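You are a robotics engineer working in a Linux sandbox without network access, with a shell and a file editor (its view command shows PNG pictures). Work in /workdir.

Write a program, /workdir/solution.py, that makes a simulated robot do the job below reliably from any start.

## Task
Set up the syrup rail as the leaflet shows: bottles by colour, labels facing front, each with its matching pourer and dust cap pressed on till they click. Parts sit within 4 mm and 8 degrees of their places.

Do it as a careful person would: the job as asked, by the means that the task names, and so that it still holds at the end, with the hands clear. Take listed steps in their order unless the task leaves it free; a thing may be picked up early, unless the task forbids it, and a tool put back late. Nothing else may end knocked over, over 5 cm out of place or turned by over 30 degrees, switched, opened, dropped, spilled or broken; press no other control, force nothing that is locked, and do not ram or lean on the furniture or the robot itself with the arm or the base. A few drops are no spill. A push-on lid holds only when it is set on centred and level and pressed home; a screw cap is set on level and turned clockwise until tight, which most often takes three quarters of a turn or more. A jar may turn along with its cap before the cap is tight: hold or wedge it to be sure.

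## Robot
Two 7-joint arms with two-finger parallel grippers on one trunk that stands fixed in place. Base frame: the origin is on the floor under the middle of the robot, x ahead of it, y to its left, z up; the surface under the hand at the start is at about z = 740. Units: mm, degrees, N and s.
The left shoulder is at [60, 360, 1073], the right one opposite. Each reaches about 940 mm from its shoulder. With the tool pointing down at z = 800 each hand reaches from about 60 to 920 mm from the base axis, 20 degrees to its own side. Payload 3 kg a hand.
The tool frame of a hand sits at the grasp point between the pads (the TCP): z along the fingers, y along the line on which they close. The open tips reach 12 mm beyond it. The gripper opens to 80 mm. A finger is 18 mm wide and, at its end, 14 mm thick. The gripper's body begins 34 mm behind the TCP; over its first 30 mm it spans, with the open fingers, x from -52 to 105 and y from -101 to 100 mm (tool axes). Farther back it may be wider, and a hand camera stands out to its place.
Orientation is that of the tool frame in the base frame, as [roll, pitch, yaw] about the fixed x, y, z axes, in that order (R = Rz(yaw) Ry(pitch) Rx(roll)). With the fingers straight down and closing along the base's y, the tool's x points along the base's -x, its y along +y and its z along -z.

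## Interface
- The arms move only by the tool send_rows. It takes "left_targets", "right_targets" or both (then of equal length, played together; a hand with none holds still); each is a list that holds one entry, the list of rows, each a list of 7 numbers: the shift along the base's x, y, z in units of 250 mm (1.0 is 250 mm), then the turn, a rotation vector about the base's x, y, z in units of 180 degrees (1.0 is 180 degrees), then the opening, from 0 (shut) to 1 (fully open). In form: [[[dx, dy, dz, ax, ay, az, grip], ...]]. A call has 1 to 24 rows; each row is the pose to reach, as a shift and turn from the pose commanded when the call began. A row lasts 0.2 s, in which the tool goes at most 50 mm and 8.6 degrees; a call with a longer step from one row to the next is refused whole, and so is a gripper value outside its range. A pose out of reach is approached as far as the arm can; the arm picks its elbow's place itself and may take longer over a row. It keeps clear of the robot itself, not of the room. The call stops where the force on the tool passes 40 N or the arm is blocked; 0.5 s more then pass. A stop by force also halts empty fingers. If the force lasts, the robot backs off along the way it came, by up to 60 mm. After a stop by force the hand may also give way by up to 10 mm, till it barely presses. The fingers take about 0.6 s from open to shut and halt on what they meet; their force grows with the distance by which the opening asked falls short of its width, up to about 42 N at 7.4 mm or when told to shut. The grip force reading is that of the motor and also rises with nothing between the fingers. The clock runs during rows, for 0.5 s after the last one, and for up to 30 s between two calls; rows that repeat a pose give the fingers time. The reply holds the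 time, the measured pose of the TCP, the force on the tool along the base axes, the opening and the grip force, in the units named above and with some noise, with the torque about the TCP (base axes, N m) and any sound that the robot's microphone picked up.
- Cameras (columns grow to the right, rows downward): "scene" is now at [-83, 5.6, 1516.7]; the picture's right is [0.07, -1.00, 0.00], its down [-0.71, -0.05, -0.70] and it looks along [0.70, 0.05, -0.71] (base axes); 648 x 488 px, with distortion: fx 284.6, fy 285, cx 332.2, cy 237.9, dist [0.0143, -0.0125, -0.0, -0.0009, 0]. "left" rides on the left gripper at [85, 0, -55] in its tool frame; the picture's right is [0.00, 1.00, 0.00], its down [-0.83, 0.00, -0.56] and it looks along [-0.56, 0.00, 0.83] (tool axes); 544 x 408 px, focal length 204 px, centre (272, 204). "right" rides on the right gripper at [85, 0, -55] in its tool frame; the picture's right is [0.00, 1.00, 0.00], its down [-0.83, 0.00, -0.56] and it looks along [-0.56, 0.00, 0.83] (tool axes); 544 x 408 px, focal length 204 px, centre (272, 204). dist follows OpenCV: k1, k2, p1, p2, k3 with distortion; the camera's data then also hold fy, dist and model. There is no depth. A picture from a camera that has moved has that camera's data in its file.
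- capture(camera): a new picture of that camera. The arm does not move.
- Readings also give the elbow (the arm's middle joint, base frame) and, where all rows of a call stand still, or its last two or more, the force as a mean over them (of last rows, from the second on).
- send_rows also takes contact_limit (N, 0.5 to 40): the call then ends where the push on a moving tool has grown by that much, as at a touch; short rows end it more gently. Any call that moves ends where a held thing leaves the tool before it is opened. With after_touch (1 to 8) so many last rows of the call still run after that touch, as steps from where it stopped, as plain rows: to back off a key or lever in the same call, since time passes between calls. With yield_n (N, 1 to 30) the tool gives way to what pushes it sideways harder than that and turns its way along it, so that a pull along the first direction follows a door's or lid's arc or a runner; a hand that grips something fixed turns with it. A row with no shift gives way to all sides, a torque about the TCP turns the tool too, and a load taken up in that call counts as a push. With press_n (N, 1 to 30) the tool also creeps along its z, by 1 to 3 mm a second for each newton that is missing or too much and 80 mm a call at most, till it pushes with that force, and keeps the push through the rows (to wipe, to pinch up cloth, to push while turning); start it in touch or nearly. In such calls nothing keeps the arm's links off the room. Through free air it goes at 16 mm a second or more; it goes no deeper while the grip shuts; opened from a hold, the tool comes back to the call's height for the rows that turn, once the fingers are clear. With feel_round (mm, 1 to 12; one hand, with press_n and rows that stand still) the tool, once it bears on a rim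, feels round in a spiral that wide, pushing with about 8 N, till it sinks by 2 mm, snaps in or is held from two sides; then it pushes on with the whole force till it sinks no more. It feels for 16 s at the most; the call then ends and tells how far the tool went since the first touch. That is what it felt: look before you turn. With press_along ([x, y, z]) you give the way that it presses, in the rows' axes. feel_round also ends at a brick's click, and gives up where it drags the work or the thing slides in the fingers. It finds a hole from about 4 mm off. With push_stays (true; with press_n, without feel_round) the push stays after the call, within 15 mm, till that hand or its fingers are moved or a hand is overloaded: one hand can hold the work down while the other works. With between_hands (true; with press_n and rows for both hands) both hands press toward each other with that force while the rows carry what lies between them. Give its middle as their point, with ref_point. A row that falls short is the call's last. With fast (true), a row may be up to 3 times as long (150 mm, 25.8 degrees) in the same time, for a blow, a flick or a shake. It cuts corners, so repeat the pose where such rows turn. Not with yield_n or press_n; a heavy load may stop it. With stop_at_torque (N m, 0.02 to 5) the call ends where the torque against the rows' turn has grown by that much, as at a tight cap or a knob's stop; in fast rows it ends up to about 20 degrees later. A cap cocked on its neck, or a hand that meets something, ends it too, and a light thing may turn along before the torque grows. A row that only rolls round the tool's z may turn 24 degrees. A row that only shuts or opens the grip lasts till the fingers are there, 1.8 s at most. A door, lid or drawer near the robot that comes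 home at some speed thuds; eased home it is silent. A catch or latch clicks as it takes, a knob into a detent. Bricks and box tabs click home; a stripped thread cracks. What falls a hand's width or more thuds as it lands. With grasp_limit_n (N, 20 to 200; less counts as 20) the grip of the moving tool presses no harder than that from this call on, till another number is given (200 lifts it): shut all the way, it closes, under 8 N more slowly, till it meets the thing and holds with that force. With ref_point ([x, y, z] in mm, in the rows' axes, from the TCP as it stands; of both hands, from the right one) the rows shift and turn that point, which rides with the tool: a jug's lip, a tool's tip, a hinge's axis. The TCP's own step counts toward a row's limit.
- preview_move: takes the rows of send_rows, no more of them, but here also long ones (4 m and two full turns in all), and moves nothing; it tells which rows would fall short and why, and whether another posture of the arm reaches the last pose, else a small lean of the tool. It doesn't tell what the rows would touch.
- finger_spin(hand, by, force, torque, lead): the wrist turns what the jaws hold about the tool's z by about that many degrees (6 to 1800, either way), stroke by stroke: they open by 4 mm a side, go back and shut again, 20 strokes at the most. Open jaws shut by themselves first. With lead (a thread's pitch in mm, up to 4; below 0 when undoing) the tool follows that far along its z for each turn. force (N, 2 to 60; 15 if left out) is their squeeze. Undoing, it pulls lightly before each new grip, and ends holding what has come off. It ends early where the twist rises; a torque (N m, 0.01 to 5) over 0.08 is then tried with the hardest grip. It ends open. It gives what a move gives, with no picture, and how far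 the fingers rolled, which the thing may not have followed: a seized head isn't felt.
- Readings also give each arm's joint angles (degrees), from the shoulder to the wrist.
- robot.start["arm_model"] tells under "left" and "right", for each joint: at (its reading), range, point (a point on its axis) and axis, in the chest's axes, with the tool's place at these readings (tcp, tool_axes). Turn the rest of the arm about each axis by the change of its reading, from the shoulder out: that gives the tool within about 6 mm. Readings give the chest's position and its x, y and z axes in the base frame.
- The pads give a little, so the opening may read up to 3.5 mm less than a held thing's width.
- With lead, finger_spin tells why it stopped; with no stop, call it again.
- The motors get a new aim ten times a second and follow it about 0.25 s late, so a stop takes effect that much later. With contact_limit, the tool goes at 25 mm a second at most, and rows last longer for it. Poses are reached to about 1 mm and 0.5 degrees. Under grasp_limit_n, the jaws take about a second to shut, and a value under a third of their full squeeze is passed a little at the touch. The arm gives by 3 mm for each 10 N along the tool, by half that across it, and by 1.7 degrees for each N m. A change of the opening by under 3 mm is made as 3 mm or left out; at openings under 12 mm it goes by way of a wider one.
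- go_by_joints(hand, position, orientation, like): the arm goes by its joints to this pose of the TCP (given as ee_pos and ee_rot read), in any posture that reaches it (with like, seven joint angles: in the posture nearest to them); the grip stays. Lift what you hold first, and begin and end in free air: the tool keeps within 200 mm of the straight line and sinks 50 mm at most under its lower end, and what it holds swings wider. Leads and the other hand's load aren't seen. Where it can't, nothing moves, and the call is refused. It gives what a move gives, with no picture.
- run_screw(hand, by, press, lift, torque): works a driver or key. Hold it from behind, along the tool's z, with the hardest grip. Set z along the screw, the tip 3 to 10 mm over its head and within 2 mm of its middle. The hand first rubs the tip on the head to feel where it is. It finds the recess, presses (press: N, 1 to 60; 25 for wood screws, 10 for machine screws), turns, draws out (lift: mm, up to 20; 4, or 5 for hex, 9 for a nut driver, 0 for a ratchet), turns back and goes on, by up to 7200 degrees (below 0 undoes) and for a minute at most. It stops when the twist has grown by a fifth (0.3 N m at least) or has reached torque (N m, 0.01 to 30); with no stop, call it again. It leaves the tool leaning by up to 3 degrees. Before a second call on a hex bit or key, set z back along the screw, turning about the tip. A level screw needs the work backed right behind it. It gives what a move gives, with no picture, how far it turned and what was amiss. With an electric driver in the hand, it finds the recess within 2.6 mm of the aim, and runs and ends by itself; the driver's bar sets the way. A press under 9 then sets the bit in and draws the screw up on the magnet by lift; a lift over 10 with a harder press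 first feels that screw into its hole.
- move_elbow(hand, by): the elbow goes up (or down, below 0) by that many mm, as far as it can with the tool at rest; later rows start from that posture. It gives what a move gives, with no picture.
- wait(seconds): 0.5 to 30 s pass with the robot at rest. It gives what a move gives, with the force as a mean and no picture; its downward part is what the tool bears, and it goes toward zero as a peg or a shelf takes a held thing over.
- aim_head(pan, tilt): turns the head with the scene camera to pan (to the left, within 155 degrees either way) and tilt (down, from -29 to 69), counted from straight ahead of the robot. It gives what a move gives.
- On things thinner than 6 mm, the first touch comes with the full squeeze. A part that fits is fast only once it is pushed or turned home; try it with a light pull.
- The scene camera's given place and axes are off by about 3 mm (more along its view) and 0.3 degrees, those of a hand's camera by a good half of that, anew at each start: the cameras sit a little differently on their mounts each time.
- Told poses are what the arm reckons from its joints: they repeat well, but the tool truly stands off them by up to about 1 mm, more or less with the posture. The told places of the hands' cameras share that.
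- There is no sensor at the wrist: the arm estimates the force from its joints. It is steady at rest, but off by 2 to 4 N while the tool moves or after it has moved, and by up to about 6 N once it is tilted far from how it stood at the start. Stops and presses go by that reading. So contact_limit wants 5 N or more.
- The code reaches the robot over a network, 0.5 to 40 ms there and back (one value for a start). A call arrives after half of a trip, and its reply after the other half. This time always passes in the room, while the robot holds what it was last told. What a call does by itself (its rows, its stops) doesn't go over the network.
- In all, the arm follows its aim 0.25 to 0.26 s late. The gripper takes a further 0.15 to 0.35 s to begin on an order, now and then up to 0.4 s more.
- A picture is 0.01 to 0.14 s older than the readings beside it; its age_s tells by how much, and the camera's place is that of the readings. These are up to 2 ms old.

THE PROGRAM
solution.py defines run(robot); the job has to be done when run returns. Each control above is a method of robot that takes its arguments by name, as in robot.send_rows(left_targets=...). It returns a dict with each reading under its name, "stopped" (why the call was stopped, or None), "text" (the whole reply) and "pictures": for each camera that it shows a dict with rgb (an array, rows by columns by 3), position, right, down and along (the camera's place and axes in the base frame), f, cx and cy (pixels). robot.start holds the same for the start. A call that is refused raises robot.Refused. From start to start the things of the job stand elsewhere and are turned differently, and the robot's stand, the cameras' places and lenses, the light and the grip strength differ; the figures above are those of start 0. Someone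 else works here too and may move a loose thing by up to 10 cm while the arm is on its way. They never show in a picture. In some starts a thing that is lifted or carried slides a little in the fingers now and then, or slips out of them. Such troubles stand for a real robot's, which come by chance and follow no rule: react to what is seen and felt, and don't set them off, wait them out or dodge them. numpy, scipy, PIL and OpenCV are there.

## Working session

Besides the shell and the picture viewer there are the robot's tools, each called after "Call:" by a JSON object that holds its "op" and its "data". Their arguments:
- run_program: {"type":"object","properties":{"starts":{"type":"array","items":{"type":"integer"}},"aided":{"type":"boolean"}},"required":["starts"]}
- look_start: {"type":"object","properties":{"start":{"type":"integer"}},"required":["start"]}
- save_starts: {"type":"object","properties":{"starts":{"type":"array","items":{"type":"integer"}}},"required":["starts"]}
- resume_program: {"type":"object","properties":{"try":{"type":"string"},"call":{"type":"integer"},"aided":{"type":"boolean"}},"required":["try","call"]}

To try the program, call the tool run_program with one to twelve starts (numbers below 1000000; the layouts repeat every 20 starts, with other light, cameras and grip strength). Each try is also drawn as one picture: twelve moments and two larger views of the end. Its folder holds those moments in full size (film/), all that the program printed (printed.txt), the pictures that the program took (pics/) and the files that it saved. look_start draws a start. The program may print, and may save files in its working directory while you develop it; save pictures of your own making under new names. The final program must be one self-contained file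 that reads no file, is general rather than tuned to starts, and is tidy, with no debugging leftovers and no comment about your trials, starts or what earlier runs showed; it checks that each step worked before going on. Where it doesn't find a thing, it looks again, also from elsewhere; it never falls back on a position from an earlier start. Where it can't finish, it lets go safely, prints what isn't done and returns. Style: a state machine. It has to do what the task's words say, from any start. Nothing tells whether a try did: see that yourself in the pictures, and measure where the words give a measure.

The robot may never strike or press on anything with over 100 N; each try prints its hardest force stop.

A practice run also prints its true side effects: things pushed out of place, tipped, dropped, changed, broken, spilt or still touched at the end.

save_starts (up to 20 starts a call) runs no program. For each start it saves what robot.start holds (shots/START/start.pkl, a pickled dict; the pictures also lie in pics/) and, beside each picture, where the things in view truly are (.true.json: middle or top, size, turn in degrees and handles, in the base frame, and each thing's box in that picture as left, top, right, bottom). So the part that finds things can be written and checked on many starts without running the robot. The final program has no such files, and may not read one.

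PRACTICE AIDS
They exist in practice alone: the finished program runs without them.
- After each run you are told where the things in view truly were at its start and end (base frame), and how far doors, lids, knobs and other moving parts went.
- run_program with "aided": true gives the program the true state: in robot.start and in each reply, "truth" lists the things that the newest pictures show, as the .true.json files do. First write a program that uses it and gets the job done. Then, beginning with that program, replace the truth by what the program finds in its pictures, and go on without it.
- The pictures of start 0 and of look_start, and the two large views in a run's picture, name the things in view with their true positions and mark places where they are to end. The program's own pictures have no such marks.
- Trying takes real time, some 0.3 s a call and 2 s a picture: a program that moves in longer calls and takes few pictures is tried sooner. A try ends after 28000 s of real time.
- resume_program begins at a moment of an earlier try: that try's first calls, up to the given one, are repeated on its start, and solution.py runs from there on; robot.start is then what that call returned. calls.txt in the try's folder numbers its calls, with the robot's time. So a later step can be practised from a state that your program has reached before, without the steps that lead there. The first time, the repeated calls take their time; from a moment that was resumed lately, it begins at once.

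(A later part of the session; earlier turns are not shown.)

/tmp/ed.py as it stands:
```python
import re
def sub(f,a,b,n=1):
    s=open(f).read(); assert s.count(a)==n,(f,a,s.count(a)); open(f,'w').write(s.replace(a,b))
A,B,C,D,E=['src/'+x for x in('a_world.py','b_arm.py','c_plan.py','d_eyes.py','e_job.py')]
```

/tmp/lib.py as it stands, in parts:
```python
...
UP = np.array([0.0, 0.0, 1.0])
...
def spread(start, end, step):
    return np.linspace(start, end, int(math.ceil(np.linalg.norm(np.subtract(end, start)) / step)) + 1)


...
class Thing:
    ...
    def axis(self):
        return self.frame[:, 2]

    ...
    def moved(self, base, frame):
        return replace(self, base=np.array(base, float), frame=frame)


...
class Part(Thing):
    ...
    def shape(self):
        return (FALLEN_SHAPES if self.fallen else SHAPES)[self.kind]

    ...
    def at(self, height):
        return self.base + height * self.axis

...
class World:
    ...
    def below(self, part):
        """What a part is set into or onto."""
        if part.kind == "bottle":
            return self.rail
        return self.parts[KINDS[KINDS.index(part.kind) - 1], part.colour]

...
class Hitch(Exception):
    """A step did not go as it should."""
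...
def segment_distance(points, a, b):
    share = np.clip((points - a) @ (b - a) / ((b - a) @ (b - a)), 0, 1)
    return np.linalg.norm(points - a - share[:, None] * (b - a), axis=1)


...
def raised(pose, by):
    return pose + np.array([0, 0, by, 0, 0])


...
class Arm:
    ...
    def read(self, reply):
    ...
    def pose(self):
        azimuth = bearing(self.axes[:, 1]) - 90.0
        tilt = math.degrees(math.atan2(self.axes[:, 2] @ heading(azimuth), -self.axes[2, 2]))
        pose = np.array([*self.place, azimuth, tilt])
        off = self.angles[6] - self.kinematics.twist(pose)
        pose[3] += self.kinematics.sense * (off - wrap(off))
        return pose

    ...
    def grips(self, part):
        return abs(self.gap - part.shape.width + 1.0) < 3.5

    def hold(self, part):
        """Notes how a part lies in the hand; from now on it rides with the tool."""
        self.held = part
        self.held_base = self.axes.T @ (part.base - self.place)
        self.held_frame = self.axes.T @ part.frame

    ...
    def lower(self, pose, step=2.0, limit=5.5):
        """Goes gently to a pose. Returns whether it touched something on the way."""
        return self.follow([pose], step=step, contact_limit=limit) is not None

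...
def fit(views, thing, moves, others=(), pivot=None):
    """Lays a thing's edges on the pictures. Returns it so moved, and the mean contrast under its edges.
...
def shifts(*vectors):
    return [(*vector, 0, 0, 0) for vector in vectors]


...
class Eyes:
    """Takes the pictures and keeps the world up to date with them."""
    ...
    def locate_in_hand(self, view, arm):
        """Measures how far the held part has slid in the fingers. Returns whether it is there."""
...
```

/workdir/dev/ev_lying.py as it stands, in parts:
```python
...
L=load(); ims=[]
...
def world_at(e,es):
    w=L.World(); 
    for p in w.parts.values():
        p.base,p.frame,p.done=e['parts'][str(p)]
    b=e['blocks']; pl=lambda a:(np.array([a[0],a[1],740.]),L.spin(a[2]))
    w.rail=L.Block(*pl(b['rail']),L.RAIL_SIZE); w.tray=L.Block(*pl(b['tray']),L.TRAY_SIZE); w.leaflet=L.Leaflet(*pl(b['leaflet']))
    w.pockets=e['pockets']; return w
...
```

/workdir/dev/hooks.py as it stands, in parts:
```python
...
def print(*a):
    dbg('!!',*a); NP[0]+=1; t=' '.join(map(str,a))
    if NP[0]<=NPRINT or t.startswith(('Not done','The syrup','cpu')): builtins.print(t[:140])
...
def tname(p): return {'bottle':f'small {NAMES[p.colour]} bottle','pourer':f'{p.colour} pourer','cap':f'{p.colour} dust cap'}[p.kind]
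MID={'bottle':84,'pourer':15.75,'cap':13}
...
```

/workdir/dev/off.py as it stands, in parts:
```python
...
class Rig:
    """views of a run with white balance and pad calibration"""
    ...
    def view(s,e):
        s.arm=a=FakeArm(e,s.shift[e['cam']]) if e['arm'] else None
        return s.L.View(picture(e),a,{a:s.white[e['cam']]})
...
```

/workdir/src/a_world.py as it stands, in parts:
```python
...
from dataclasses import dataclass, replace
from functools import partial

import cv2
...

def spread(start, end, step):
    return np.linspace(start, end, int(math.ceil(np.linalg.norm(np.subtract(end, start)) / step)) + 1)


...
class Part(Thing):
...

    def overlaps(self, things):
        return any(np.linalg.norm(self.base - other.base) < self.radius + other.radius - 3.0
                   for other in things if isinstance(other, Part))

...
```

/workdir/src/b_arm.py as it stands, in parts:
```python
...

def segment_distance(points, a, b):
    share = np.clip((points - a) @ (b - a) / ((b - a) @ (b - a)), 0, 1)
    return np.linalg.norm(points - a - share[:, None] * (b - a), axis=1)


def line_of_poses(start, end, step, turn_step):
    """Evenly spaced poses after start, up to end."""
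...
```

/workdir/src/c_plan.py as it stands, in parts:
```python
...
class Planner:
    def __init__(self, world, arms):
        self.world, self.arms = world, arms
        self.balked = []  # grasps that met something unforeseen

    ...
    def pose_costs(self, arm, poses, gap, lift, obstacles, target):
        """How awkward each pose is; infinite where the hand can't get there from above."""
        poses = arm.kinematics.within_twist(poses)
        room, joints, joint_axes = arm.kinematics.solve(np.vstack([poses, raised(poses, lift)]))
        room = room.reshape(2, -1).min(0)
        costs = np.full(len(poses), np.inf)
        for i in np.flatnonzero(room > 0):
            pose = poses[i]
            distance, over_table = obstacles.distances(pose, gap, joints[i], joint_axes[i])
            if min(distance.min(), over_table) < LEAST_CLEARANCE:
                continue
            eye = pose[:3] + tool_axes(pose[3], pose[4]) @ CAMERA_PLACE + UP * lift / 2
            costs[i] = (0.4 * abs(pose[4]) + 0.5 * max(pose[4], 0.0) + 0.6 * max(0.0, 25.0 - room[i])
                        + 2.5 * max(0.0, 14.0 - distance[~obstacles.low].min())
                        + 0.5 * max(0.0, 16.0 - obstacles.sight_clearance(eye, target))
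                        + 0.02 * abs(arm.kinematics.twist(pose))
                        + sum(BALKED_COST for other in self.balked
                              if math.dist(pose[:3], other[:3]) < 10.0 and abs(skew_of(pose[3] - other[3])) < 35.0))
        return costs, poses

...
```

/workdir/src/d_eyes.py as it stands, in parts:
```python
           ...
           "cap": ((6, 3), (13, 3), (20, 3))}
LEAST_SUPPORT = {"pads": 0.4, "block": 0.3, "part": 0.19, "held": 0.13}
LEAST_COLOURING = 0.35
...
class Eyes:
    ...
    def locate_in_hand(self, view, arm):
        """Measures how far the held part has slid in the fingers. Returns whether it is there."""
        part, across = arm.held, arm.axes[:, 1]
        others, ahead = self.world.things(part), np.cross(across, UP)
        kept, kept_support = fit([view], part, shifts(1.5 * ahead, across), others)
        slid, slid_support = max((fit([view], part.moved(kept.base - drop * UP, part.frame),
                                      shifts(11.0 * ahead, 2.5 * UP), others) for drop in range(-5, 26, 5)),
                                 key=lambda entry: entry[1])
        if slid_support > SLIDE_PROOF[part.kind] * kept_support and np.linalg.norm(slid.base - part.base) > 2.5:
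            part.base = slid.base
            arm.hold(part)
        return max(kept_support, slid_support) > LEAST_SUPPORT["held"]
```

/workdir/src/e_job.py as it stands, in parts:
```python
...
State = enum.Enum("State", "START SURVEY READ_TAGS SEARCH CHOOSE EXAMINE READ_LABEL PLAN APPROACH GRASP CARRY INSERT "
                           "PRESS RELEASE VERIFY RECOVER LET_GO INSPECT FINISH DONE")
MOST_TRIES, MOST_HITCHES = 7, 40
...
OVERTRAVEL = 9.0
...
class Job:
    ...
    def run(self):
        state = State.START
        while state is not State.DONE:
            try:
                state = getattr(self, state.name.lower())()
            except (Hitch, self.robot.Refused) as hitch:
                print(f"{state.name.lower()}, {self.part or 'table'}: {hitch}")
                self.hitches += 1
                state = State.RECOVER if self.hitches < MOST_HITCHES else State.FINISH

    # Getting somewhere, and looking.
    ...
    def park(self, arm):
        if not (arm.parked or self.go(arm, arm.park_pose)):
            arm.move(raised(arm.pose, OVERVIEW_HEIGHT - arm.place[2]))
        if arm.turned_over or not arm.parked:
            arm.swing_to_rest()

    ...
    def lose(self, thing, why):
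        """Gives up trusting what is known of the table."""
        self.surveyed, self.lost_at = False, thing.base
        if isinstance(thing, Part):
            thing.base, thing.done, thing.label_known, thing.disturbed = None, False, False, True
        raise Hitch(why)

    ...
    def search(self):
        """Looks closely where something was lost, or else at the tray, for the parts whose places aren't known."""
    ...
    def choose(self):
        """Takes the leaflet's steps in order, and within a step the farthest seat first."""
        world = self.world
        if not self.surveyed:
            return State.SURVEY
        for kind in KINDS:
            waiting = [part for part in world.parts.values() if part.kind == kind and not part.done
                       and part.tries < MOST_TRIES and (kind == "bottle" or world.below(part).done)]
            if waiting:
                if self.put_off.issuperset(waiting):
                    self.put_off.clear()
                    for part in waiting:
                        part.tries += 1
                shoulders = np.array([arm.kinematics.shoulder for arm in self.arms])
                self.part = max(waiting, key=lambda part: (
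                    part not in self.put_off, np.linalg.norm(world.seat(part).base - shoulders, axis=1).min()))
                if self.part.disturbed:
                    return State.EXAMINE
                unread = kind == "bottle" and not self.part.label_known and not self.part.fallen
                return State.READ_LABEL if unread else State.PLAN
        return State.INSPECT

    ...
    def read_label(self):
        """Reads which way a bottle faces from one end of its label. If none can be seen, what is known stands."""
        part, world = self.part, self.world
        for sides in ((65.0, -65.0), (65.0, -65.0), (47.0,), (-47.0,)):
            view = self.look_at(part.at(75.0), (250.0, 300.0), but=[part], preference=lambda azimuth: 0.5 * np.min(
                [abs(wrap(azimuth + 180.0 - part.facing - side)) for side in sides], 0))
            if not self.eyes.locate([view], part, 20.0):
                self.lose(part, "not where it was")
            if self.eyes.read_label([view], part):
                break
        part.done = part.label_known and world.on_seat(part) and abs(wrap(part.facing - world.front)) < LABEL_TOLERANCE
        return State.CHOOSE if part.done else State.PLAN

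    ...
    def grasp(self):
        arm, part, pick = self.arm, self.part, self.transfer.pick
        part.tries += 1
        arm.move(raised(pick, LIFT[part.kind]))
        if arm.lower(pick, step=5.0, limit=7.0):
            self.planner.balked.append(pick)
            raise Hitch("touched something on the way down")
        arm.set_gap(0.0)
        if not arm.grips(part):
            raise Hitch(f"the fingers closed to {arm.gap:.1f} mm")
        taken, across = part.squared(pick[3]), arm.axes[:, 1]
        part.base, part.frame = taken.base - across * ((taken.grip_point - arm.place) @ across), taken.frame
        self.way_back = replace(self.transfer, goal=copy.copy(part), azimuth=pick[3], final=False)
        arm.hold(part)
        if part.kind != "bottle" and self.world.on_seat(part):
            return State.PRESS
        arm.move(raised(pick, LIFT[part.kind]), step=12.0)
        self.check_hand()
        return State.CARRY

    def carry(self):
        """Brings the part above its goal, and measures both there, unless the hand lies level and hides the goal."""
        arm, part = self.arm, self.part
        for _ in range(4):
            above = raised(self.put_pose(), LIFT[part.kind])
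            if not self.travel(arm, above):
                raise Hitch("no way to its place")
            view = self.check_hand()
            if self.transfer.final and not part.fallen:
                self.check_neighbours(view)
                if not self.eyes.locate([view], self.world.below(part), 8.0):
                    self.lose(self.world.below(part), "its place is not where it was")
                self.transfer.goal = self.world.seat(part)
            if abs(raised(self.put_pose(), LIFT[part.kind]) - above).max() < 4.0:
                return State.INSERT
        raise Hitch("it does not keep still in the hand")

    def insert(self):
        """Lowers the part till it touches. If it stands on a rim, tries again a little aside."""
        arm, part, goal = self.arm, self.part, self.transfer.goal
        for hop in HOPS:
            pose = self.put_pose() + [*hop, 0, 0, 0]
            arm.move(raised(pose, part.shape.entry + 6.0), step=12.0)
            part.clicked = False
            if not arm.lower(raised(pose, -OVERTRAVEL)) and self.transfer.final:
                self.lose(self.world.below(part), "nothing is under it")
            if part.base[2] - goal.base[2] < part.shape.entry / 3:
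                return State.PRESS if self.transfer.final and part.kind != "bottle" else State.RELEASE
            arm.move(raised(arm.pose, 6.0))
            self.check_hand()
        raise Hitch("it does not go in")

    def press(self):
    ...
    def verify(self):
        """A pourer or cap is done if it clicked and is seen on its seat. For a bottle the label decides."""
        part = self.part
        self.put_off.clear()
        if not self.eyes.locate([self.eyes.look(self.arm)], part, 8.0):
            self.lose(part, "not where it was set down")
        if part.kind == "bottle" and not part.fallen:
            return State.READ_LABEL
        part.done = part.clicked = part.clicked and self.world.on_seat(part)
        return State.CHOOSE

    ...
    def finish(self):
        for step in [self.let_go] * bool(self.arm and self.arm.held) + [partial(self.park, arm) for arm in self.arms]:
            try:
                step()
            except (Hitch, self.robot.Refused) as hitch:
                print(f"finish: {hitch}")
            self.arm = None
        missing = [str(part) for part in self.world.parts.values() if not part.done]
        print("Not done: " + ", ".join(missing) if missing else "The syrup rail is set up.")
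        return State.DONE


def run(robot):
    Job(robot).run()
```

View /workdir/v/slide136.png

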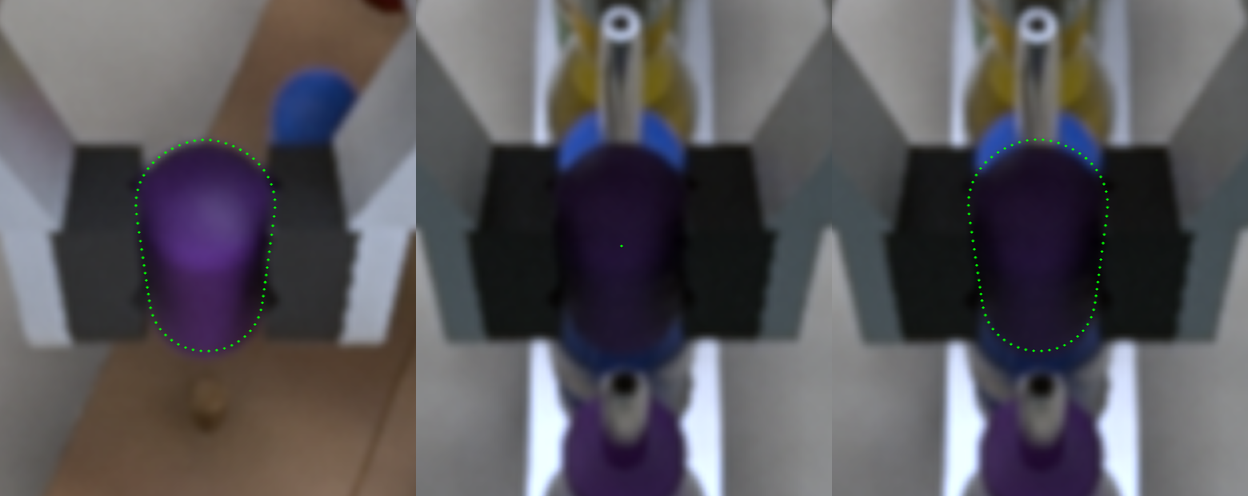

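```bash
cd /workdir; python3 - <<'E'
import glob,re,numpy as np,collections
vec=lambda s:np.array(list(map(float,s.split())))
S=collections.defaultdict(list)
for f in sorted(glob.glob('runs/0*/debug.txt')):
    if int(f[5:8])<14: continue
    st=''
    for l in open(f):
        m=re.match(r'  \[(\w+)\]',l)
        if m: st=m[1]
        elif l.startswith('#'): st='approach'
        m=re.search(r'(locate\w*) (\w+) (\w+) (\w+) \[.*?\] \S+ d (?:None|\[.*?\]) ERR \[(.*?)\](.*) s (.*)',l)
        if m and m[7].strip() and np.linalg.norm(vec(m[5]))<4 and not re.search(r'tilt \d\d',m[6]):
            s=vec(m[7]); S[m[1],st,m[4]].append((s[0] if 'hand' in m[1] else s.max(),m[3][0],f[5:8]+'_'+f[14:17].strip('/')))
for k,v in sorted(S.items()):
    v.sort(); print(*k,len(v),'median %.2f'%v[len(v)//2][0],' low:',' '.join('%.2f%s(%s)'%x for x in v[:4]))
E
```

```text
locate approach bottle 352 median 0.35  low: 0.25p(023_136) 0.25p(023_136) 0.25p(023_136) 0.25p(023_136)
locate approach cap 171 median 0.43  low: 0.24p(023_136) 0.25p(023_136) 0.33y(014_3/d) 0.33y(023_136)
locate approach pourer 192 median 0.45  low: 0.34g(014_3/d) 0.34g(015_112) 0.34g(023_136) 0.34p(014_3/d)
locate carry bottle 176 median 0.33  low: 0.00y(020_127) 0.00y(020_127) 0.17r(020_130) 0.22b(014_3/d)
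locate carry pourer 141 median 0.57  low: 0.00p(023_136) 0.28b(020_127) 0.35b(020_126) 0.36y(021_127)
locate examine bottle 60 median 0.38  low: 0.29p(020_129) 0.30g(023_136) 0.30p(020_129) 0.30p(023_136)
locate examine cap 29 median 0.49  low: 0.36y(023_136) 0.37g(019_126) 0.38p(023_136) 0.38y(023_136)
locate examine pourer 25 median 0.37  low: 0.29g(023_136) 0.30p(019_129) 0.31r(023_136) 0.31y(023_136)
locate read_label bottle 602 median 0.39  low: 0.28b(015_114) 0.28p(020_129) 0.29b(015_112) 0.29p(020_129)
locate recover bottle 11 median 0.36  low: 0.27b(015_114) 0.33g(022_135) 0.34b(020_129) 0.35b(020_129)
locate recover cap 21 median 0.46  low: 0.24p(023_136) 0.38y(023_136) 0.41g(019_126) 0.42r(019_129)
locate recover pourer 9 median 0.42  low: 0.30p(019_129) 0.35y(019_129) 0.38p(016_122) 0.41p(015_104)
locate search cap 240 median 0.51  low: 0.36g(016_125) 0.38r(016_125) 0.40p(022_135) 0.40y(016_125)
locate search pourer 226 median 0.36  low: 0.27g(016_125) 0.27p(016_125) 0.28r(016_125) 0.29p(022_135)
locate survey bottle 240 median 0.41  low: 0.32p(015_102) 0.32p(023_136) 0.33b(014_3/d) 0.33b(015_104)
locate verify bottle 412 median 0.36  low: 0.20b(023_136) 0.24p(023_136) 0.24p(023_136) 0.25p(023_136)
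locate verify cap 135 median 0.53  low: 0.26p(014_5/d) 0.27p(016_125) 0.34p(023_136) 0.35b(020_127)
locate verify pourer 154 median 0.57  low: 0.38y(021_127) 0.38y(021_129) 0.40y(020_127) 0.41g(022_132)
locate_in_hand carry bottle 468 median 0.41  low: 0.22p(020_127) 0.30p(023_136) 0.31p(023_136) 0.31p(023_136)
locate_in_hand carry cap 142 median 0.43  low: 0.10g(020_126) 0.21g(023_136) 0.22g(023_136) 0.23p(016_125)
locate_in_hand carry pourer 189 median 0.50  low: 0.11p(020_129) 0.17r(022_132) 0.20p(020_129) 0.21p(021_129)
locate_in_hand grasp bottle 341 median 0.40  low: 0.31p(023_136) 0.32g(023_136) 0.32p(023_136) 0.32p(023_136)
locate_in_hand grasp cap 158 median 0.41  low: 0.20g(023_136) 0.22g(023_136) 0.22p(019_129) 0.24p(021_129)
locate_in_hand grasp pourer 187 median 0.47  low: 0.24r(016_121) 0.26b(014_8/d) 0.26r(016_123) 0.30r(014_8/d)
locate_in_hand insert bottle 2 median 0.40  low: 0.37g(015_106) 0.40p(020_130)
locate_in_hand insert pourer 48 median 0.25  low: 0.22b(021_129) 0.22b(021_129) 0.22b(021_129) 0.22b(021_129)
```

```bash
cd /workdir; cat > /tmp/e.py <<'E'
exec(open('/tmp/ed.py').read())
sub(A,"from functools import partial\n","")
sub(E,'''                state = State.RECOVER if self.hitches < MOST_HITCHES else State.FINISH
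''','''                holding = self.arm and self.arm.held
                state = State.RECOVER if holding or self.hitches < MOST_HITCHES else State.FINISH
''')
sub(E,'''        for step in [self.let_go] * bool(self.arm and self.arm.held) + [partial(self.park, arm) for arm in self.arms]:
            try:
                step()
            except (Hitch, self.robot.Refused) as hitch:
                print(f"finish: {hitch}")
            self.arm = None
''','''        self.arm = None
        for arm in self.arms:
            try:
                self.park(arm)
            except (Hitch, self.robot.Refused) as hitch:
                print(f"finish: {hitch}")
''')
sub(E,"        return State.CHOOSE if part.done else State.PLAN","        return State.CHOOSE if part.done or part.tries >= MOST_TRIES else State.PLAN")
sub(E,'''        if part.kind == "bottle" and not part.fallen:
            return State.READ_LABEL''','''        if part.kind == "bottle" and not part.fallen and self.surveyed:
            return State.READ_LABEL''')
sub(E,'''                    for part in waiting:
                        part.tries += 1
''','''                    for part in waiting:
                        part.tries, part.disturbed = part.tries + 2, True
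''')
sub(E,'''            if not arm.lower(raised(pose, -OVERTRAVEL)) and self.transfer.final:
                self.lose(self.world.below(part), "nothing is under it")
            if part.base''','''            if not arm.lower(raised(pose, -OVERTRAVEL)) and self.transfer.final:
                break
            if part.base''')
sub(E,'''        raise Hitch("it does not go in")
''','''        self.lose(self.world.below(part) if self.transfer.final else self.world.tray, "it does not go in")
''')
sub(E,'''            self.planner.balked.append(pick)
''','')
sub(E,'''        arm, part = self.arm, self.part
        if arm and arm.held and arm.grips(part):
''','''        arm, part = self.arm, self.part
        if arm and part:
            self.planner.balked.append(arm.pose)
        if arm and arm.held and arm.grips(part):
''')
sub(C,"self.balked = []  # grasps that met something unforeseen","self.balked = []  # tool poses at which something went wrong")
sub(C,"math.dist(pose[:3], other[:3]) < 10.0","math.dist(pose[:2], other[:2]) < 10.0")
sub(D,'"held": 0.13}','"held": 0.07}')
sub(D,'''        slid, slid_support = max((fit([view], part.moved(kept.base - drop * UP, part.frame),
                                      shifts(11.0 * ahead, 2.5 * UP), others) for drop in range(-5, 26, 5)),
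                                 key=lambda entry: entry[1])
''','''        fits = [fit([view], part.moved(kept.base - drop * UP, part.frame), shifts(8.0 * ahead, 2.5 * UP), others)
                for drop in range(-5, 26, 5)]
        slid, slid_support = max((entry for entry in fits if entry[0].within_pads(arm.place)),
                                 key=lambda entry: entry[1], default=(kept, 0.0))
''')
sub(A,'''    def overlaps(self, things):''','''    def within_pads(self, tcp):
        """Whether the pads reach far enough to close on the part's axis."""
        return segment_distance(tcp[None], self.base, self.at(self.shape.outline[-1][0] - 6.0))[0] < 11.0

    def overlaps(self, things):''')
seg='''def segment_distance(points, a, b):
    share = np.clip((points - a) @ (b - a) / ((b - a) @ (b - a)), 0, 1)
    return np.linalg.norm(points - a - share[:, None] * (b - a), axis=1)


'''
sub(B,seg,'')
sub(A,"def spread(start, end, step):",seg+"def spread(start, end, step):")
E
python3 /tmp/e.py; awk 'length>120{print FILENAME": "FNR}' src/*.py; python3 - <<'E'
import glob,re,numpy as np,collections
S=collections.defaultdict(list)
for f in sorted(glob.glob('runs/0*/debug.txt')):
    if not 14<=int(f[5:8])<=21: continue
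    st='';k=0
    for l in open(f):
        m=re.match(r'  \[(\w+)\]',l)
        if m: st=m[1];k=0
        m=re.search(r'locate (\w+) (Block|Leaflet).* s (.*)',l)
        if m: S[st,k if st=='survey' else 0].append(max(map(float,m[3].split()))); k+=1
for k,v in S.items(): print(k,len(v),sorted(v)[:8],np.median(v))
E
cat > /tmp/t.py <<'E'
import sys; sys.path.insert(0,'/workdir/dev')
from ev_lying import *
for r,n,key in (('023_start136',994,('cap','purple')),('014_start8',None,('pourer','blue')),('015_start112',None,('pourer','yellow')),('016_start123',None,('pourer','red'))):
    rig=Rig(L,'runs/'+r)
    for e in rig.es:
        if e['arm'] and e['arm']['held'] and e['arm']['held'][0]=='%s %s'%key[::-1] and n in(None,e['n']):
            w=world_at(e,rig.es); v=rig.view(e); p=w.parts[key]; rig.arm.hold(p); b=p.base.copy()
            print(r,e['n'],L.Eyes(None,w).locate_in_hand(v,rig.arm),p.base-b,p.at(MID[p.kind])-e['T'][tname(p)]['centre'])
E
python3 /tmp/t.py
```

```text
('survey', 0) 187 [0.35, 0.36, 0.37, 0.37, 0.38, 0.38, 0.39, 0.39] 0.47
('survey', 1) 187 [0.41, 0.41, 0.42, 0.42, 0.42, 0.44, 0.44, 0.44] 0.49
('survey', 2) 187 [0.41, 0.41, 0.42, 0.43, 0.44, 0.45, 0.45, 0.45] 0.54
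('read_tags', 0) 53 [0.51, 0.53, 0.53, 0.54, 0.54, 0.55, 0.55, 0.55] 0.6
('carry', 0) 161 [0.4, 0.44, 0.45, 0.46, 0.48, 0.48, 0.49, 0.5] 0.61
023_start136 994 True [0. 0. 0.] [-0.05  0.02 -0.3 ]
014_start8 180 True [-1.03 -0.5  -4.84] [-1.05 -0.19  0.31]
014_start8 183 True [0. 0. 0.] [-1.02 -0.16  0.28]
015_start112 215 True [0. 0. 0.] [ 0.25  0.06 -0.05]
015_start112 220 True [ 0.99 -0.42 -4.11] [ 0.64 -0.85  1.04]
015_start112 223 True [0. 0. 0.] [ 1.23 -0.25  0.65]
016_start123 175 True [-0.34 -0.24 -3.73] [-0.41 -0.21 -0.08]
016_start123 178 True [0. 0. 0.] [-0.01 -0.13 -0.09]
```

```bash
cd /workdir; ls; ls dev src runs | head -120; cat dev/build.sh; wc -l src/*.py
```

```text
dev
pics
runs
shots
solution.py
src
start0
v
dev:
aided_eyes.py
base.py
build.sh
data.py
e1.py
e2.py
e3.py
e4.py
ev_hand.py
ev_label.py
ev_lying.py
ev_lying2.py
ev_neg.py
ev_parts.py
ev_rail.py
ev_refind.py
ev_route.py
ev_survey.py
ev_tags.py
hooks.py
mont.py
moved.py
off.py
simplan.py
solution_aided.py
solution_baseline.py
src_baseline
stats.py
story.py
t1.py
tools.py
turned.py

runs:
002_start0
003_start0
004_start0
005_start0
006_start0
007_start0
008_start0
009_start0
010_start0
011_start1
011_start2
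011_start3
011_start4
011_start5
011_start6
012_start10
012_start11
012_start12
012_start13
012_start3
012_start7
012_start8
012_start9
013_start14
013_start15
013_start16
013_start17
013_start18
013_start19
013_start21
013_start23
013_start28
013_start30
014_start0
014_start3
014_start5
014_start8
015_start101
015_start102
015_start104
015_start106
015_start107
015_start109
015_start110
015_start111
015_start112
015_start113
015_start114
015_start115
016_start120
016_start121
016_start122
016_start123
016_start124
016_start125
017_start200
017_start201
017_start202
017_start203
017_start204
017_start205
017_start206
017_start207
017_start208
017_start209
019_start126
019_start127
019_start129
020_start126
020_start127
020_start129
020_start130
021_start127
021_start129
021_start130
022_start132
022_start133
022_start134
022_start135
023_start132
023_start133
023_start135
023_start136

src:
#!/bin/bash
cd /workdir
cat src/a_world.py src/b_arm.py src/c_plan.py src/d_eyes.py src/e_job.py > solution.py
if [ $1 = dev ]; then cat dev/hooks.py >> solution.py; echo "$2" >> solution.py; fi
python3 -B -c "import solution" && date
  310 src/a_world.py
  248 src/b_arm.py
  249 src/c_plan.py
  419 src/d_eyes.py
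  386 src/e_job.py
 1612 total
```

```bash
cd /workdir; cat src/a_world.py src/b_arm.py
```

```text
"""Sets up the syrup rail: bottles, then pourers, then dust caps, as the leaflet shows.

Lengths are in mm and angles in degrees, in the base frame. A tool pose is
[x, y, z, azimuth, tilt]: the fingers always close along a level line, the hand camera
looks toward the azimuth, and the fingers lean that way by the tilt.
"""
import copy
import enum
import itertools
import math
from dataclasses import dataclass, replace

import cv2
import numpy as np
from scipy.ndimage import gaussian_filter1d
from scipy.optimize import linear_sum_assignment, minimize
from scipy.sparse.csgraph import dijkstra
from scipy.spatial.transform import Rotation

# --------------------------------------------------------------------------------------
# The things on the table
# --------------------------------------------------------------------------------------

TABLE_Z = 740.0
UP = np.array([0.0, 0.0, 1.0])
COLOURS = ("red", "green", "yellow", "blue", "purple")
KINDS = ("bottle", "pourer", "cap")  # in the order of the leaflet's steps

RAIL_SIZE = (360.0, 76.0, 44.0)
RAIL_FLOOR = 6.0
POCKET_RADIUS = 28.0
POCKETS = (-140.0, -70.0, 0.0, 70.0, 140.0)
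TRAY_SIZE = (260.0, 110.0, 24.0)
LEAFLET_SIZE, LEAFLET_SLOPE = (301.0, 420.0), 60.0


@dataclass(frozen=True)
class Shape:
    """A turned part. Heights count from the face that it rests on."""
    outline: tuple      # (height, radius) from bottom to top
    grip_height: float  # where the TCP goes on its axis
    width: float        # what the fingers close on
    opening: float      # finger gap on the way to it
    entry: float        # how far above its seat it first meets what it goes into
    side_pitch: float   # of its axis against the plumb line when it lies
    tilts: tuple = (0, -15, -25, -35, -45, 15, 25, 35)  # of the fingers against its axis


SHAPES = {
    "bottle": Shape(((0, 26), (114, 26), (142, 14), (168, 14)), 157, 27, 54, 38, 90),
    "pourer": Shape(((-18.5, 8), (0, 8), (0, 14.5), (11, 14.5), (14, 4), (50, 4)), 29, 8, 28, 18.5, 93),
    "cap": Shape(((0, 8), (22, 8), (26, 3)), 17.5, 16, 34, 17, 89),
}
# A part that lies is taken crosswise; a bottle then by its body, as it would swivel about its neck.
FALLEN_SHAPES = {kind: replace(shape, tilts=(45, 55, 65, 75, 90, -65, -75, -90)) for kind, shape in SHAPES.items()}
FALLEN_SHAPES["bottle"] = replace(SHAPES["bottle"], grip_height=98, width=52, opening=76, tilts=(75, 90, -65, -75, -90))
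SEAT_HEIGHT = {"pourer": 168.0, "cap": 33.0}  # above the base of the part below
SEAT_TOLERANCE, LABEL_TOLERANCE = 4.5, 4.0


def unit(vector):
    return vector / np.linalg.norm(vector, axis=-1, keepdims=True)


def wrap(angle):
    return (angle + 180.0) % 360.0 - 180.0


def skew_of(angle):
    """The angle between two lines that have no front and back."""
    return wrap(2.0 * angle) / 2.0


def heading(angle):
    """The level unit vector(s) that point toward an azimuth."""
    a = np.radians(angle)
    return np.stack([np.cos(a), np.sin(a), np.zeros_like(a)], -1)


def bearing(vector):
    return np.degrees(np.arctan2(vector[..., 1], vector[..., 0]))


def spin(angle):
    return np.stack([heading(angle), heading(angle + 90.0), UP], -1)


def pitch(angle):
    return Rotation.from_euler("y", angle, degrees=True).as_matrix()


def tool_axes(azimuth, tilt):
    """Rotation matrices whose columns are the tool's x, y and z."""
    azimuth, tilt = np.broadcast_arrays(np.asarray(azimuth, float), np.radians(tilt))
    z = heading(azimuth) * np.sin(tilt)[..., None] - UP * np.cos(tilt)[..., None]
    y = heading(azimuth + 90.0)
    return np.stack([np.cross(y, z), y, z], -1)


def lean_of(axis, azimuth):
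    """The tilt at which the fingers point down along an axis."""
    return np.degrees(np.arctan2(-heading(azimuth) @ axis, axis[2]))


def segment_distance(points, a, b):
    share = np.clip((points - a) @ (b - a) / ((b - a) @ (b - a)), 0, 1)
    return np.linalg.norm(points - a - share[:, None] * (b - a), axis=1)


def spread(start, end, step):
    return np.linspace(start, end, int(math.ceil(np.linalg.norm(np.subtract(end, start)) / step)) + 1)


def ring(height, radius, count):
    return heading(np.arange(count) * 360.0 / count) * radius + UP * height


def skin_of(outline):
    """Points that cover a turned surface and its top."""
    line = np.array(outline + ((outline[-1][0], 0),), float)
    levels = np.vstack([spread(a, b, 8.0) for a, b in zip(line, line[1:])])
    return np.vstack([ring(h, r, max(6, int(r))) for h, r in np.unique(levels, axis=0)])


SKINS = {kind: skin_of(shape.outline) for kind, shape in SHAPES.items()}


@dataclass(eq=False)
class Thing:
    """Something rigid, with the origin and the axes of its own frame."""
    base: np.ndarray = None
    frame: np.ndarray = None

    @property
    def axis(self):
        return self.frame[:, 2]

    @property
    def facing(self):
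        return float(wrap(bearing(self.frame[:, 1]) - 90.0))

    def points(self, local):
        return np.asarray(local, float) @ self.frame.T + self.base

    def local(self, points):
        return (points - self.base) @ self.frame

    def moved(self, base, frame):
        return replace(self, base=np.array(base, float), frame=frame)


@dataclass(eq=False)
class Part(Thing):
    """A bottle, pourer or cap. The frame's z is its axis. It faces where its label, or if it lies its top, points."""
    kind: str = None
    colour: str = None
    label_known: bool = False
    disturbed: bool = False  # it may no longer stand as it did
    fallen: bool = False     # it lay on its side when last seen at rest
    clicked: bool = False    # it was heard to snap home, and has not been seen off its seat since
    done: bool = False
    tries: int = 0

    def __str__(self):
        return f"{self.colour} {self.kind}"

    @property
    def shape(self):
        return (FALLEN_SHAPES if self.fallen else SHAPES)[self.kind]

    @property
    def radius(self):
        return max(radius for _, radius in self.shape.outline)

    @property
    def middle(self):
        return self.at((self.shape.outline[0][0] + self.shape.outline[-1][0]) / 2)

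    @property
    def grip_point(self):
        return self.at(self.shape.grip_height)

    @property
    def lies(self):
        return float(self.axis[2]) < 0.9

    def postures(self):
        """The ways it may rest on the origin: on its base, and if disturbed on a stem below that, or on its side."""
        upright, stem = self.moved(np.zeros(3), np.eye(3)), -self.shape.outline[0][0]
        yield upright
        if self.disturbed:
            if stem:
                yield self.moved(stem * UP, np.eye(3))
            for azimuth in np.arange(0.0, 360.0, 30.0):
                frame = spin(azimuth) @ pitch(self.shape.side_pitch)
                yield self.moved(self.radius * UP - frame @ upright.middle, frame)

    def squared(self, azimuth):
        """The part as it is once the jaws have closed on it."""
        turn = spin(skew_of(azimuth - self.facing) * self.lies)
        return self.moved(self.grip_point + turn @ (self.base - self.grip_point), turn @ self.frame)

    def within_pads(self, tcp):
        """Whether the pads reach far enough to close on the part's axis."""
        return segment_distance(tcp[None], self.base, self.at(self.shape.outline[-1][0] - 6.0))[0] < 11.0

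    def overlaps(self, things):
        return any(np.linalg.norm(self.base - other.base) < self.radius + other.radius - 3.0
                   for other in things if isinstance(other, Part))

    def at(self, height):
        return self.base + height * self.axis

    def skin(self):
        return self.points(SKINS[self.kind])

    def screen(self, eye):
        """A frame, and boxes in it, that hide as much as the part does from the eye."""
        outline = self.shape.outline
        boxes = [(-r, r, -r, r, low, high) for (low, a), (high, b) in zip(outline, outline[1:])
                 for r in [(a + b) / 2 + 1]]
        return Thing(self.base, self.frame @ spin(bearing(self.local(eye)))), np.array(boxes)


@dataclass(eq=False)
class Block(Thing):
    """The rail or the tray: a box on the table. The rail's tags are on its -y side."""
    size: tuple = None

    @property
    def face(self):
        return np.array([(-1, -1, 2), (1, -1, 2), (1, 1, 2), (-1, 1, 2)]) * self.size / 2

    def covers(self, points):
        return (abs(self.local(points)[..., :2]) < self.face[2, :2]).all(-1)

    def skin(self):
        x, y, z = self.size
        grid = np.array(list(itertools.product(
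            spread(-x / 2, x / 2, 10), spread(-y / 2, y / 2, 10), spread(0, z, 12))))
        outside = (abs(grid[:, 0]) == x / 2) | (abs(grid[:, 1]) == y / 2) | (grid[:, 2] == z)
        return self.points(grid[outside])

    def screen(self, eye):
        x, y, z = self.size
        return self, np.array([-x / 2, x / 2, -y / 2, y / 2, 0.0, z - 1.5])


class Leaflet(Thing):
    """A sheet that leans back toward its +x; its base lies under the middle of the lower edge."""

    lean = pitch(-LEAFLET_SLOPE)
    face = np.array([(0, 0.5, 0), (0, -0.5, 0), (1, -0.5, 0), (1, 0.5, 0)]) * [*LEAFLET_SIZE, 0] @ lean.T + 5 * UP

    def skin(self):
        a, b, _, c = self.face
        return self.points((spread(a, b, 14)[:, None] + spread(0 * a, c - a, 14)).reshape(-1, 3))

    def screen(self, eye):
        height, width = LEAFLET_SIZE
        return Thing(self.base, self.frame @ self.lean), np.array([0, height + 10, -width / 2, width / 2, -5, 0])


class World:
    """What is known about the table."""

    def __init__(self):
        self.parts = {(kind, colour): Part(kind=kind, colour=colour) for kind in KINDS for colour in COLOURS}
        self.rail, self.tray, self.leaflet = Block(size=RAIL_SIZE), Block(size=TRAY_SIZE), Leaflet()
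        self.pockets = {}     # colour: place along the rail
        self.tray_holes = []  # in the tray's axes

    def things(self, *but):
        """The things whose places are known."""
        return [thing for thing in (self.rail, self.tray, self.leaflet, *self.parts.values())
                if thing.base is not None and thing not in but]

    @property
    def front(self):
        return self.rail.facing - 90.0

    def below(self, part):
        """What a part is set into or onto."""
        if part.kind == "bottle":
            return self.rail
        return self.parts[KINDS[KINDS.index(part.kind) - 1], part.colour]

    def seat(self, part):
        """The part as it is to end up."""
        if part.kind == "bottle":
            base = self.rail.points((self.pockets[part.colour], 0, RAIL_FLOOR))
        else:
            base = self.below(part).at(SEAT_HEIGHT[part.kind])
        return part.moved(base, spin(self.front))

    def on_seat(self, part):
        return self.below(part).base is not None and np.linalg.norm(part.base - self.seat(part).base) < SEAT_TOLERANCE

    def surface(self, places):
        return TABLE_Z + TRAY_SIZE[2] * self.tray.covers(places) + RAIL_FLOOR * self.rail.covers(places)

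    def settled(self, part, places):
        """The places, each at the height at which the part would stand there."""
        heights = self.surface(places)
        if part.kind != "bottle" and self.below(part).done:
            seat = self.seat(part).base
            heights = np.where(np.linalg.norm((places - seat)[..., :2], axis=-1) < 12.0, seat[2], heights)
        return np.concatenate([places[..., :2], np.asarray(heights)[..., None]], -1)


# --------------------------------------------------------------------------------------
# The arms
# --------------------------------------------------------------------------------------

FULL_GAP = 80.0
CAMERA_PLACE, CAMERA_ALONG = np.array([85.0, 0.0, -55.0]), np.array([-0.56, 0.0, 0.83])
# Boxes in the tool's axes, mirrored in y: x from, x to, y from, y to, z from, z to.
HAND_BOXES = np.array([
    (-20, 20, -102, 102, -42, -34), (-26, 26, -103, 103, -60, -42), (-32, 32, -105, 105, -125, -60),
    (-55, -31, -17, 17, -83, -42), (31, 76, -8, 8, -100, -66), (75, 112, -17, 17, -84, -45),
    (-46, 46, -46, 46, -260, -100), (-45, 45, -93, 93, -162, -110)], float)
# The same for a finger, with y counted from the face of its pad.
FINGER_BOXES = np.array([
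    (-9, 9, 0, 14, -9, 12), (-10, 10, 8, 26, -20, -9), (-11, 11, 7, 26, -34, -20)], float)
WRIST_RADIUS, WRIST_HALF_LENGTH, FOREARM_RADIUS = 62.0, 60.0, 88.0


class Hitch(Exception):
    """A step did not go as it should."""


def gripper_boxes(gap):
    return np.vstack([FINGER_BOXES + np.array([0, 0, 1, 1, 0, 0]) * gap / 2, HAND_BOXES])


def box_corners(boxes):
    return np.array([list(itertools.product(b[:2], b[2:4], b[4:])) for b in boxes])


def line_of_poses(start, end, step, turn_step):
    """Evenly spaced poses after start, up to end."""
    change = np.subtract(end, start)
    count = max(1, math.ceil(max(np.linalg.norm(change[:3]) / step, np.hypot(*change[3:]) / turn_step)))
    return np.linspace(start, end, count + 1)[1:]


def path_of_poses(corners, step, turn_step):
    return np.vstack([line_of_poses(a, b, step, turn_step) for a, b in zip(corners, corners[1:])])


def raised(pose, by):
    return pose + np.array([0, 0, by, 0, 0])


class Kinematics:
    """Joint angles for tool poses, from the arm's own model, with the elbow kept high."""

    PREFERENCE = np.array([0.0, 0.0, 30.0, 0.0, 3.0, 0.0, 0.0])
    STRAIGHT_ELBOW = 40.0

    def __init__(self, model, chest_place, chest_axes, tool):
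        self.at = np.array(model["at"])
        self.range = np.array(model["range"])
        self.range[3, 0] = self.STRAIGHT_ELBOW
        self.points = np.array(model["point"]) @ chest_axes + chest_place
        self.axes = unit(np.array(model["axis"]) @ chest_axes)
        self.tcp = np.array(model["tcp"]) @ chest_axes + chest_place
        self.tool = tool
        self.shoulder = self.points[1]
        self.sense = -np.sign(self.axes[0, 2])  # the two arms are mirror images

    def forward(self, angles):
        """TCPs, tool axes, and each joint's point and axis, for many postures."""
        turn = np.tile(np.eye(3), (len(angles), 1, 1))
        shift = np.zeros((len(angles), 3))
        points, axes = [], []
        for joint, change in enumerate((angles - self.at).T):
            axis, point = turn @ self.axes[joint], turn @ self.points[joint] + shift
            step = Rotation.from_rotvec(axis * change[:, None], degrees=True).as_matrix()
            turn, shift = step @ turn, np.einsum("nij,nj->ni", step, shift - point) + point
            points.append(point)
            axes.append(axis)
        return turn @ self.tcp + shift, turn @ self.tool, np.stack(points, 1), np.stack(axes, 1)

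    def twist(self, poses):
        """Roughly the last joint's angle."""
        return self.sense * (poses[..., 3] - bearing(poses[..., :3] - self.shoulder))

    def within_twist(self, poses):
        """The same poses, with each azimuth counted the way round that the wrist can turn."""
        poses, middle = np.array(poses, float), self.range[6].mean()
        twist = self.twist(poses)
        poses[..., 3] += self.sense * (wrap(twist - middle) + middle - twist)
        return poses

    def solve(self, poses):
        """For each pose: the room left to the joints' ends (below 0: out of reach), joint points and axes."""
        goal_axes = tool_axes(poses[:, 3], poses[:, 4])
        rest = np.tile([0.0, 25.0, 0.0, 105.0, 0.0, 45.0, 0.0], (len(poses), 1))
        rest[:, 0] = -self.sense * bearing(poses[:, :3] - self.shoulder)
        rest[:, 6] = self.twist(poses)
        angles = rest.copy()
        for _ in range(30):
            tcp, tool, points, axes = self.forward(angles)
            turn = Rotation.from_matrix(goal_axes @ tool.transpose(0, 2, 1)).as_rotvec()
            error = np.hstack([poses[:, :3] - tcp, 200.0 * turn])
            slope = np.concatenate([np.cross(axes, tcp[:, None] - points), 200.0 * axes], 2)
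            pull = np.einsum("njk,nk->nj", slope, error) + self.PREFERENCE * np.radians(rest - angles)
            damping = np.diag(self.PREFERENCE + 60.0)
            step = np.linalg.solve(slope @ slope.transpose(0, 2, 1) + damping, pull[..., None])[..., 0]
            angles += np.degrees(step / np.maximum(1.0, abs(step).max(1, keepdims=True) / 0.35))
            angles[:, 3] = np.maximum(angles[:, 3], self.STRAIGHT_ELBOW - 5.0)
        room = np.minimum(angles - self.range[:, 0], self.range[:, 1] - angles)
        room -= [8.0, 8.0, 8.0, 0.0, 8.0, 8.0, 8.0]
        return np.where(np.linalg.norm(error, axis=1) < 2.0, room.min(1), -np.inf), points, axes


class Arm:
    """One arm: its readings, the pose that it was last told, and what it holds."""

    ROWS_PER_CALL = 24

    def __init__(self, robot, side):
        self.robot, self.side = robot, side
        self.held = self.held_base = self.held_frame = None
        self.read(robot.start)
        self.kinematics = Kinematics(robot.start["arm_model"][side], np.array(robot.start["chest position"]),
                                     np.array(robot.start["chest axes"]), self.axes)
        self.grip, self.usual_angles = 1.0, self.angles.tolist()
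        self.aim_place, self.aim_axes = self.place, self.axes
        self.camera_shift = np.zeros(3)
        outward = self.kinematics.sense
        self.park_pose = np.array([400.0, outward * 560.0, 1160.0, 0.0, 0.0])

    def read(self, reply):
        self.place = np.array(reply[f"{self.side}_ee_pos"])
        self.axes = Rotation.from_euler("xyz", reply[f"{self.side}_ee_rot"], degrees=True).as_matrix()
        self.force = np.array(reply[f"{self.side}_ft_force"])
        self.angles = np.array(reply[f"{self.side}_joint angles"])
        self.gap = reply[f"{self.side}_finger_gap"]
        heard = " ".join(line for line in reply["text"].splitlines() if line.startswith("heard"))
        if self.held:
            self.held.clicked |= "snap" in heard or "click" in heard
            self.held.base = self.place + self.axes @ self.held_base
            self.held.frame = self.axes @ self.held_frame

    @property
    def pose(self):
        azimuth = bearing(self.axes[:, 1]) - 90.0
        tilt = math.degrees(math.atan2(self.axes[:, 2] @ heading(azimuth), -self.axes[2, 2]))
        pose = np.array([*self.place, azimuth, tilt])
        off = self.angles[6] - self.kinematics.twist(pose)
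        pose[3] += self.kinematics.sense * (off - wrap(off))
        return pose

    @property
    def parked(self):
        return np.linalg.norm(self.place - self.park_pose[:3]) < 20.0

    @property
    def turned_over(self):
        return abs(self.angles[2]) > 60.0

    def grips(self, part):
        return abs(self.gap - part.shape.width + 1.0) < 3.5

    def hold(self, part):
        """Notes how a part lies in the hand; from now on it rides with the tool."""
        self.held = part
        self.held_base = self.axes.T @ (part.base - self.place)
        self.held_frame = self.axes.T @ part.frame

    def pose_to_bring(self, goal, azimuth):
        """The tool pose at which the held part has the base and the axis of the goal."""
        tilt = math.degrees(math.atan2(-self.held_frame[0, 2], -self.held_frame[2, 2])) + lean_of(goal.axis, azimuth)
        return np.array([*(goal.base - tool_axes(azimuth, tilt) @ self.held_base), azimuth, tilt])

    def rows(self, poses):
        turns = Rotation.from_matrix(tool_axes(poses[:, 3], poses[:, 4]) @ self.aim_axes.T).as_rotvec() / math.pi
        for before, turn in zip(turns, turns[1:]):
            if np.linalg.norm(turn - before) > 1.0:  # past half a turn: keep counting the same way round
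                turn -= 2.0 * unit(turn)
        shifts = (poses[:, :3] - self.aim_place) / 250.0
        return np.hstack([shifts, turns, np.full((len(poses), 1), self.grip)]).tolist()

    def send(self, rows, **options):
        reply = self.robot.send_rows(**{f"{self.side}_targets": [rows]}, **options)
        self.read(reply)
        return reply

    def follow(self, corners, step=35.0, turn_step=7.0, **options):
        """Moves in straight lines through poses. Returns why it was stopped, or None."""
        poses = path_of_poses([self.pose, *corners], step, turn_step)
        poses = np.vstack([poses, poses[-1]])
        for first in range(0, len(poses), self.ROWS_PER_CALL):
            part = poses[first:first + self.ROWS_PER_CALL]
            stopped = self.send(self.rows(part), **options)["stopped"]
            self.aim_place, self.aim_axes = part[-1, :3], tool_axes(*part[-1, 3:])
            off = np.linalg.norm(self.place - self.aim_place)
            off_turn = math.degrees(Rotation.from_matrix(self.axes @ self.aim_axes.T).magnitude())
            if stopped or off > 2.0 or off_turn > 1.0:
                self.aim_place, self.aim_axes = self.place, self.axes
            else:
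                self.aim_place = self.aim_place + 0.25 * (self.place - self.aim_place)
            if stopped or off > 10.0 or off_turn > 4.0:
                return stopped or "out of reach"
        return None

    def move(self, *corners, **options):
        """Moves through free air and makes sure of arriving."""
        for _ in range(3):
            stopped = self.follow(corners, **options)
            if stopped:
                raise Hitch(f"the {self.side} arm was stopped: {stopped}")
            off = self.pose - corners[-1]
            if np.linalg.norm(off[:3]) < 2.0 and np.hypot(wrap(off[3]), off[4]) < 1.0:
                return
            corners = corners[-1:]
        raise Hitch(f"the {self.side} arm fell short")

    def raise_elbow(self):
        """The elbow creeps sideways over many moves, which uses up the joints' range."""
        if abs(self.angles[2]) > 20.0:
            self.read(self.robot.move_elbow(hand=self.side, by=150.0))
            self.aim_place, self.aim_axes = self.place, self.axes

    def swing_to_rest(self):
        """From high up, goes by its joints to its rest, and to its usual posture there."""
        turn = Rotation.from_matrix(tool_axes(*self.park_pose[3:])).as_euler("xyz", degrees=True)
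        self.read(self.robot.go_by_joints(hand=self.side, position=self.park_pose[:3].tolist(),
                                          orientation=turn.tolist(), like=self.usual_angles))
        self.aim_place, self.aim_axes = self.place, self.axes

    def lower(self, pose, step=2.0, limit=5.5):
        """Goes gently to a pose. Returns whether it touched something on the way."""
        return self.follow([pose], step=step, contact_limit=limit) is not None

    def set_gap(self, gap):
        self.grip = min(1.0, gap / FULL_GAP)
        self.send([[0.0] * 6 + [self.grip]] * 3)

    def press(self, force):
        """Pushes straight down."""
        self.send([[0.0] * 6 + [self.grip]] * 8, press_n=force, press_along=[0.0, 0.0, -1.0])

    def back_off(self, height):
        """Goes straight up. After a push the arm's aim lies below the tool, hence the long first row."""
        start = self.pose
        self.send([[0.0, 0.0, rise / 250.0, 0.0, 0.0, 0.0, self.grip] for rise in (28.0, 40.0, 40.0)])
        self.aim_place, self.aim_axes = self.place, self.axes
        self.follow([raised(start, height)])

    def can_follow(self, corners):
        poses = path_of_poses([self.pose, *corners], 150.0, 40.0)
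        reply = self.robot.preview_move(**{f"{self.side}_targets": [self.rows(poses[:self.ROWS_PER_CALL])]})
        return "fall short" not in reply["text"]
```

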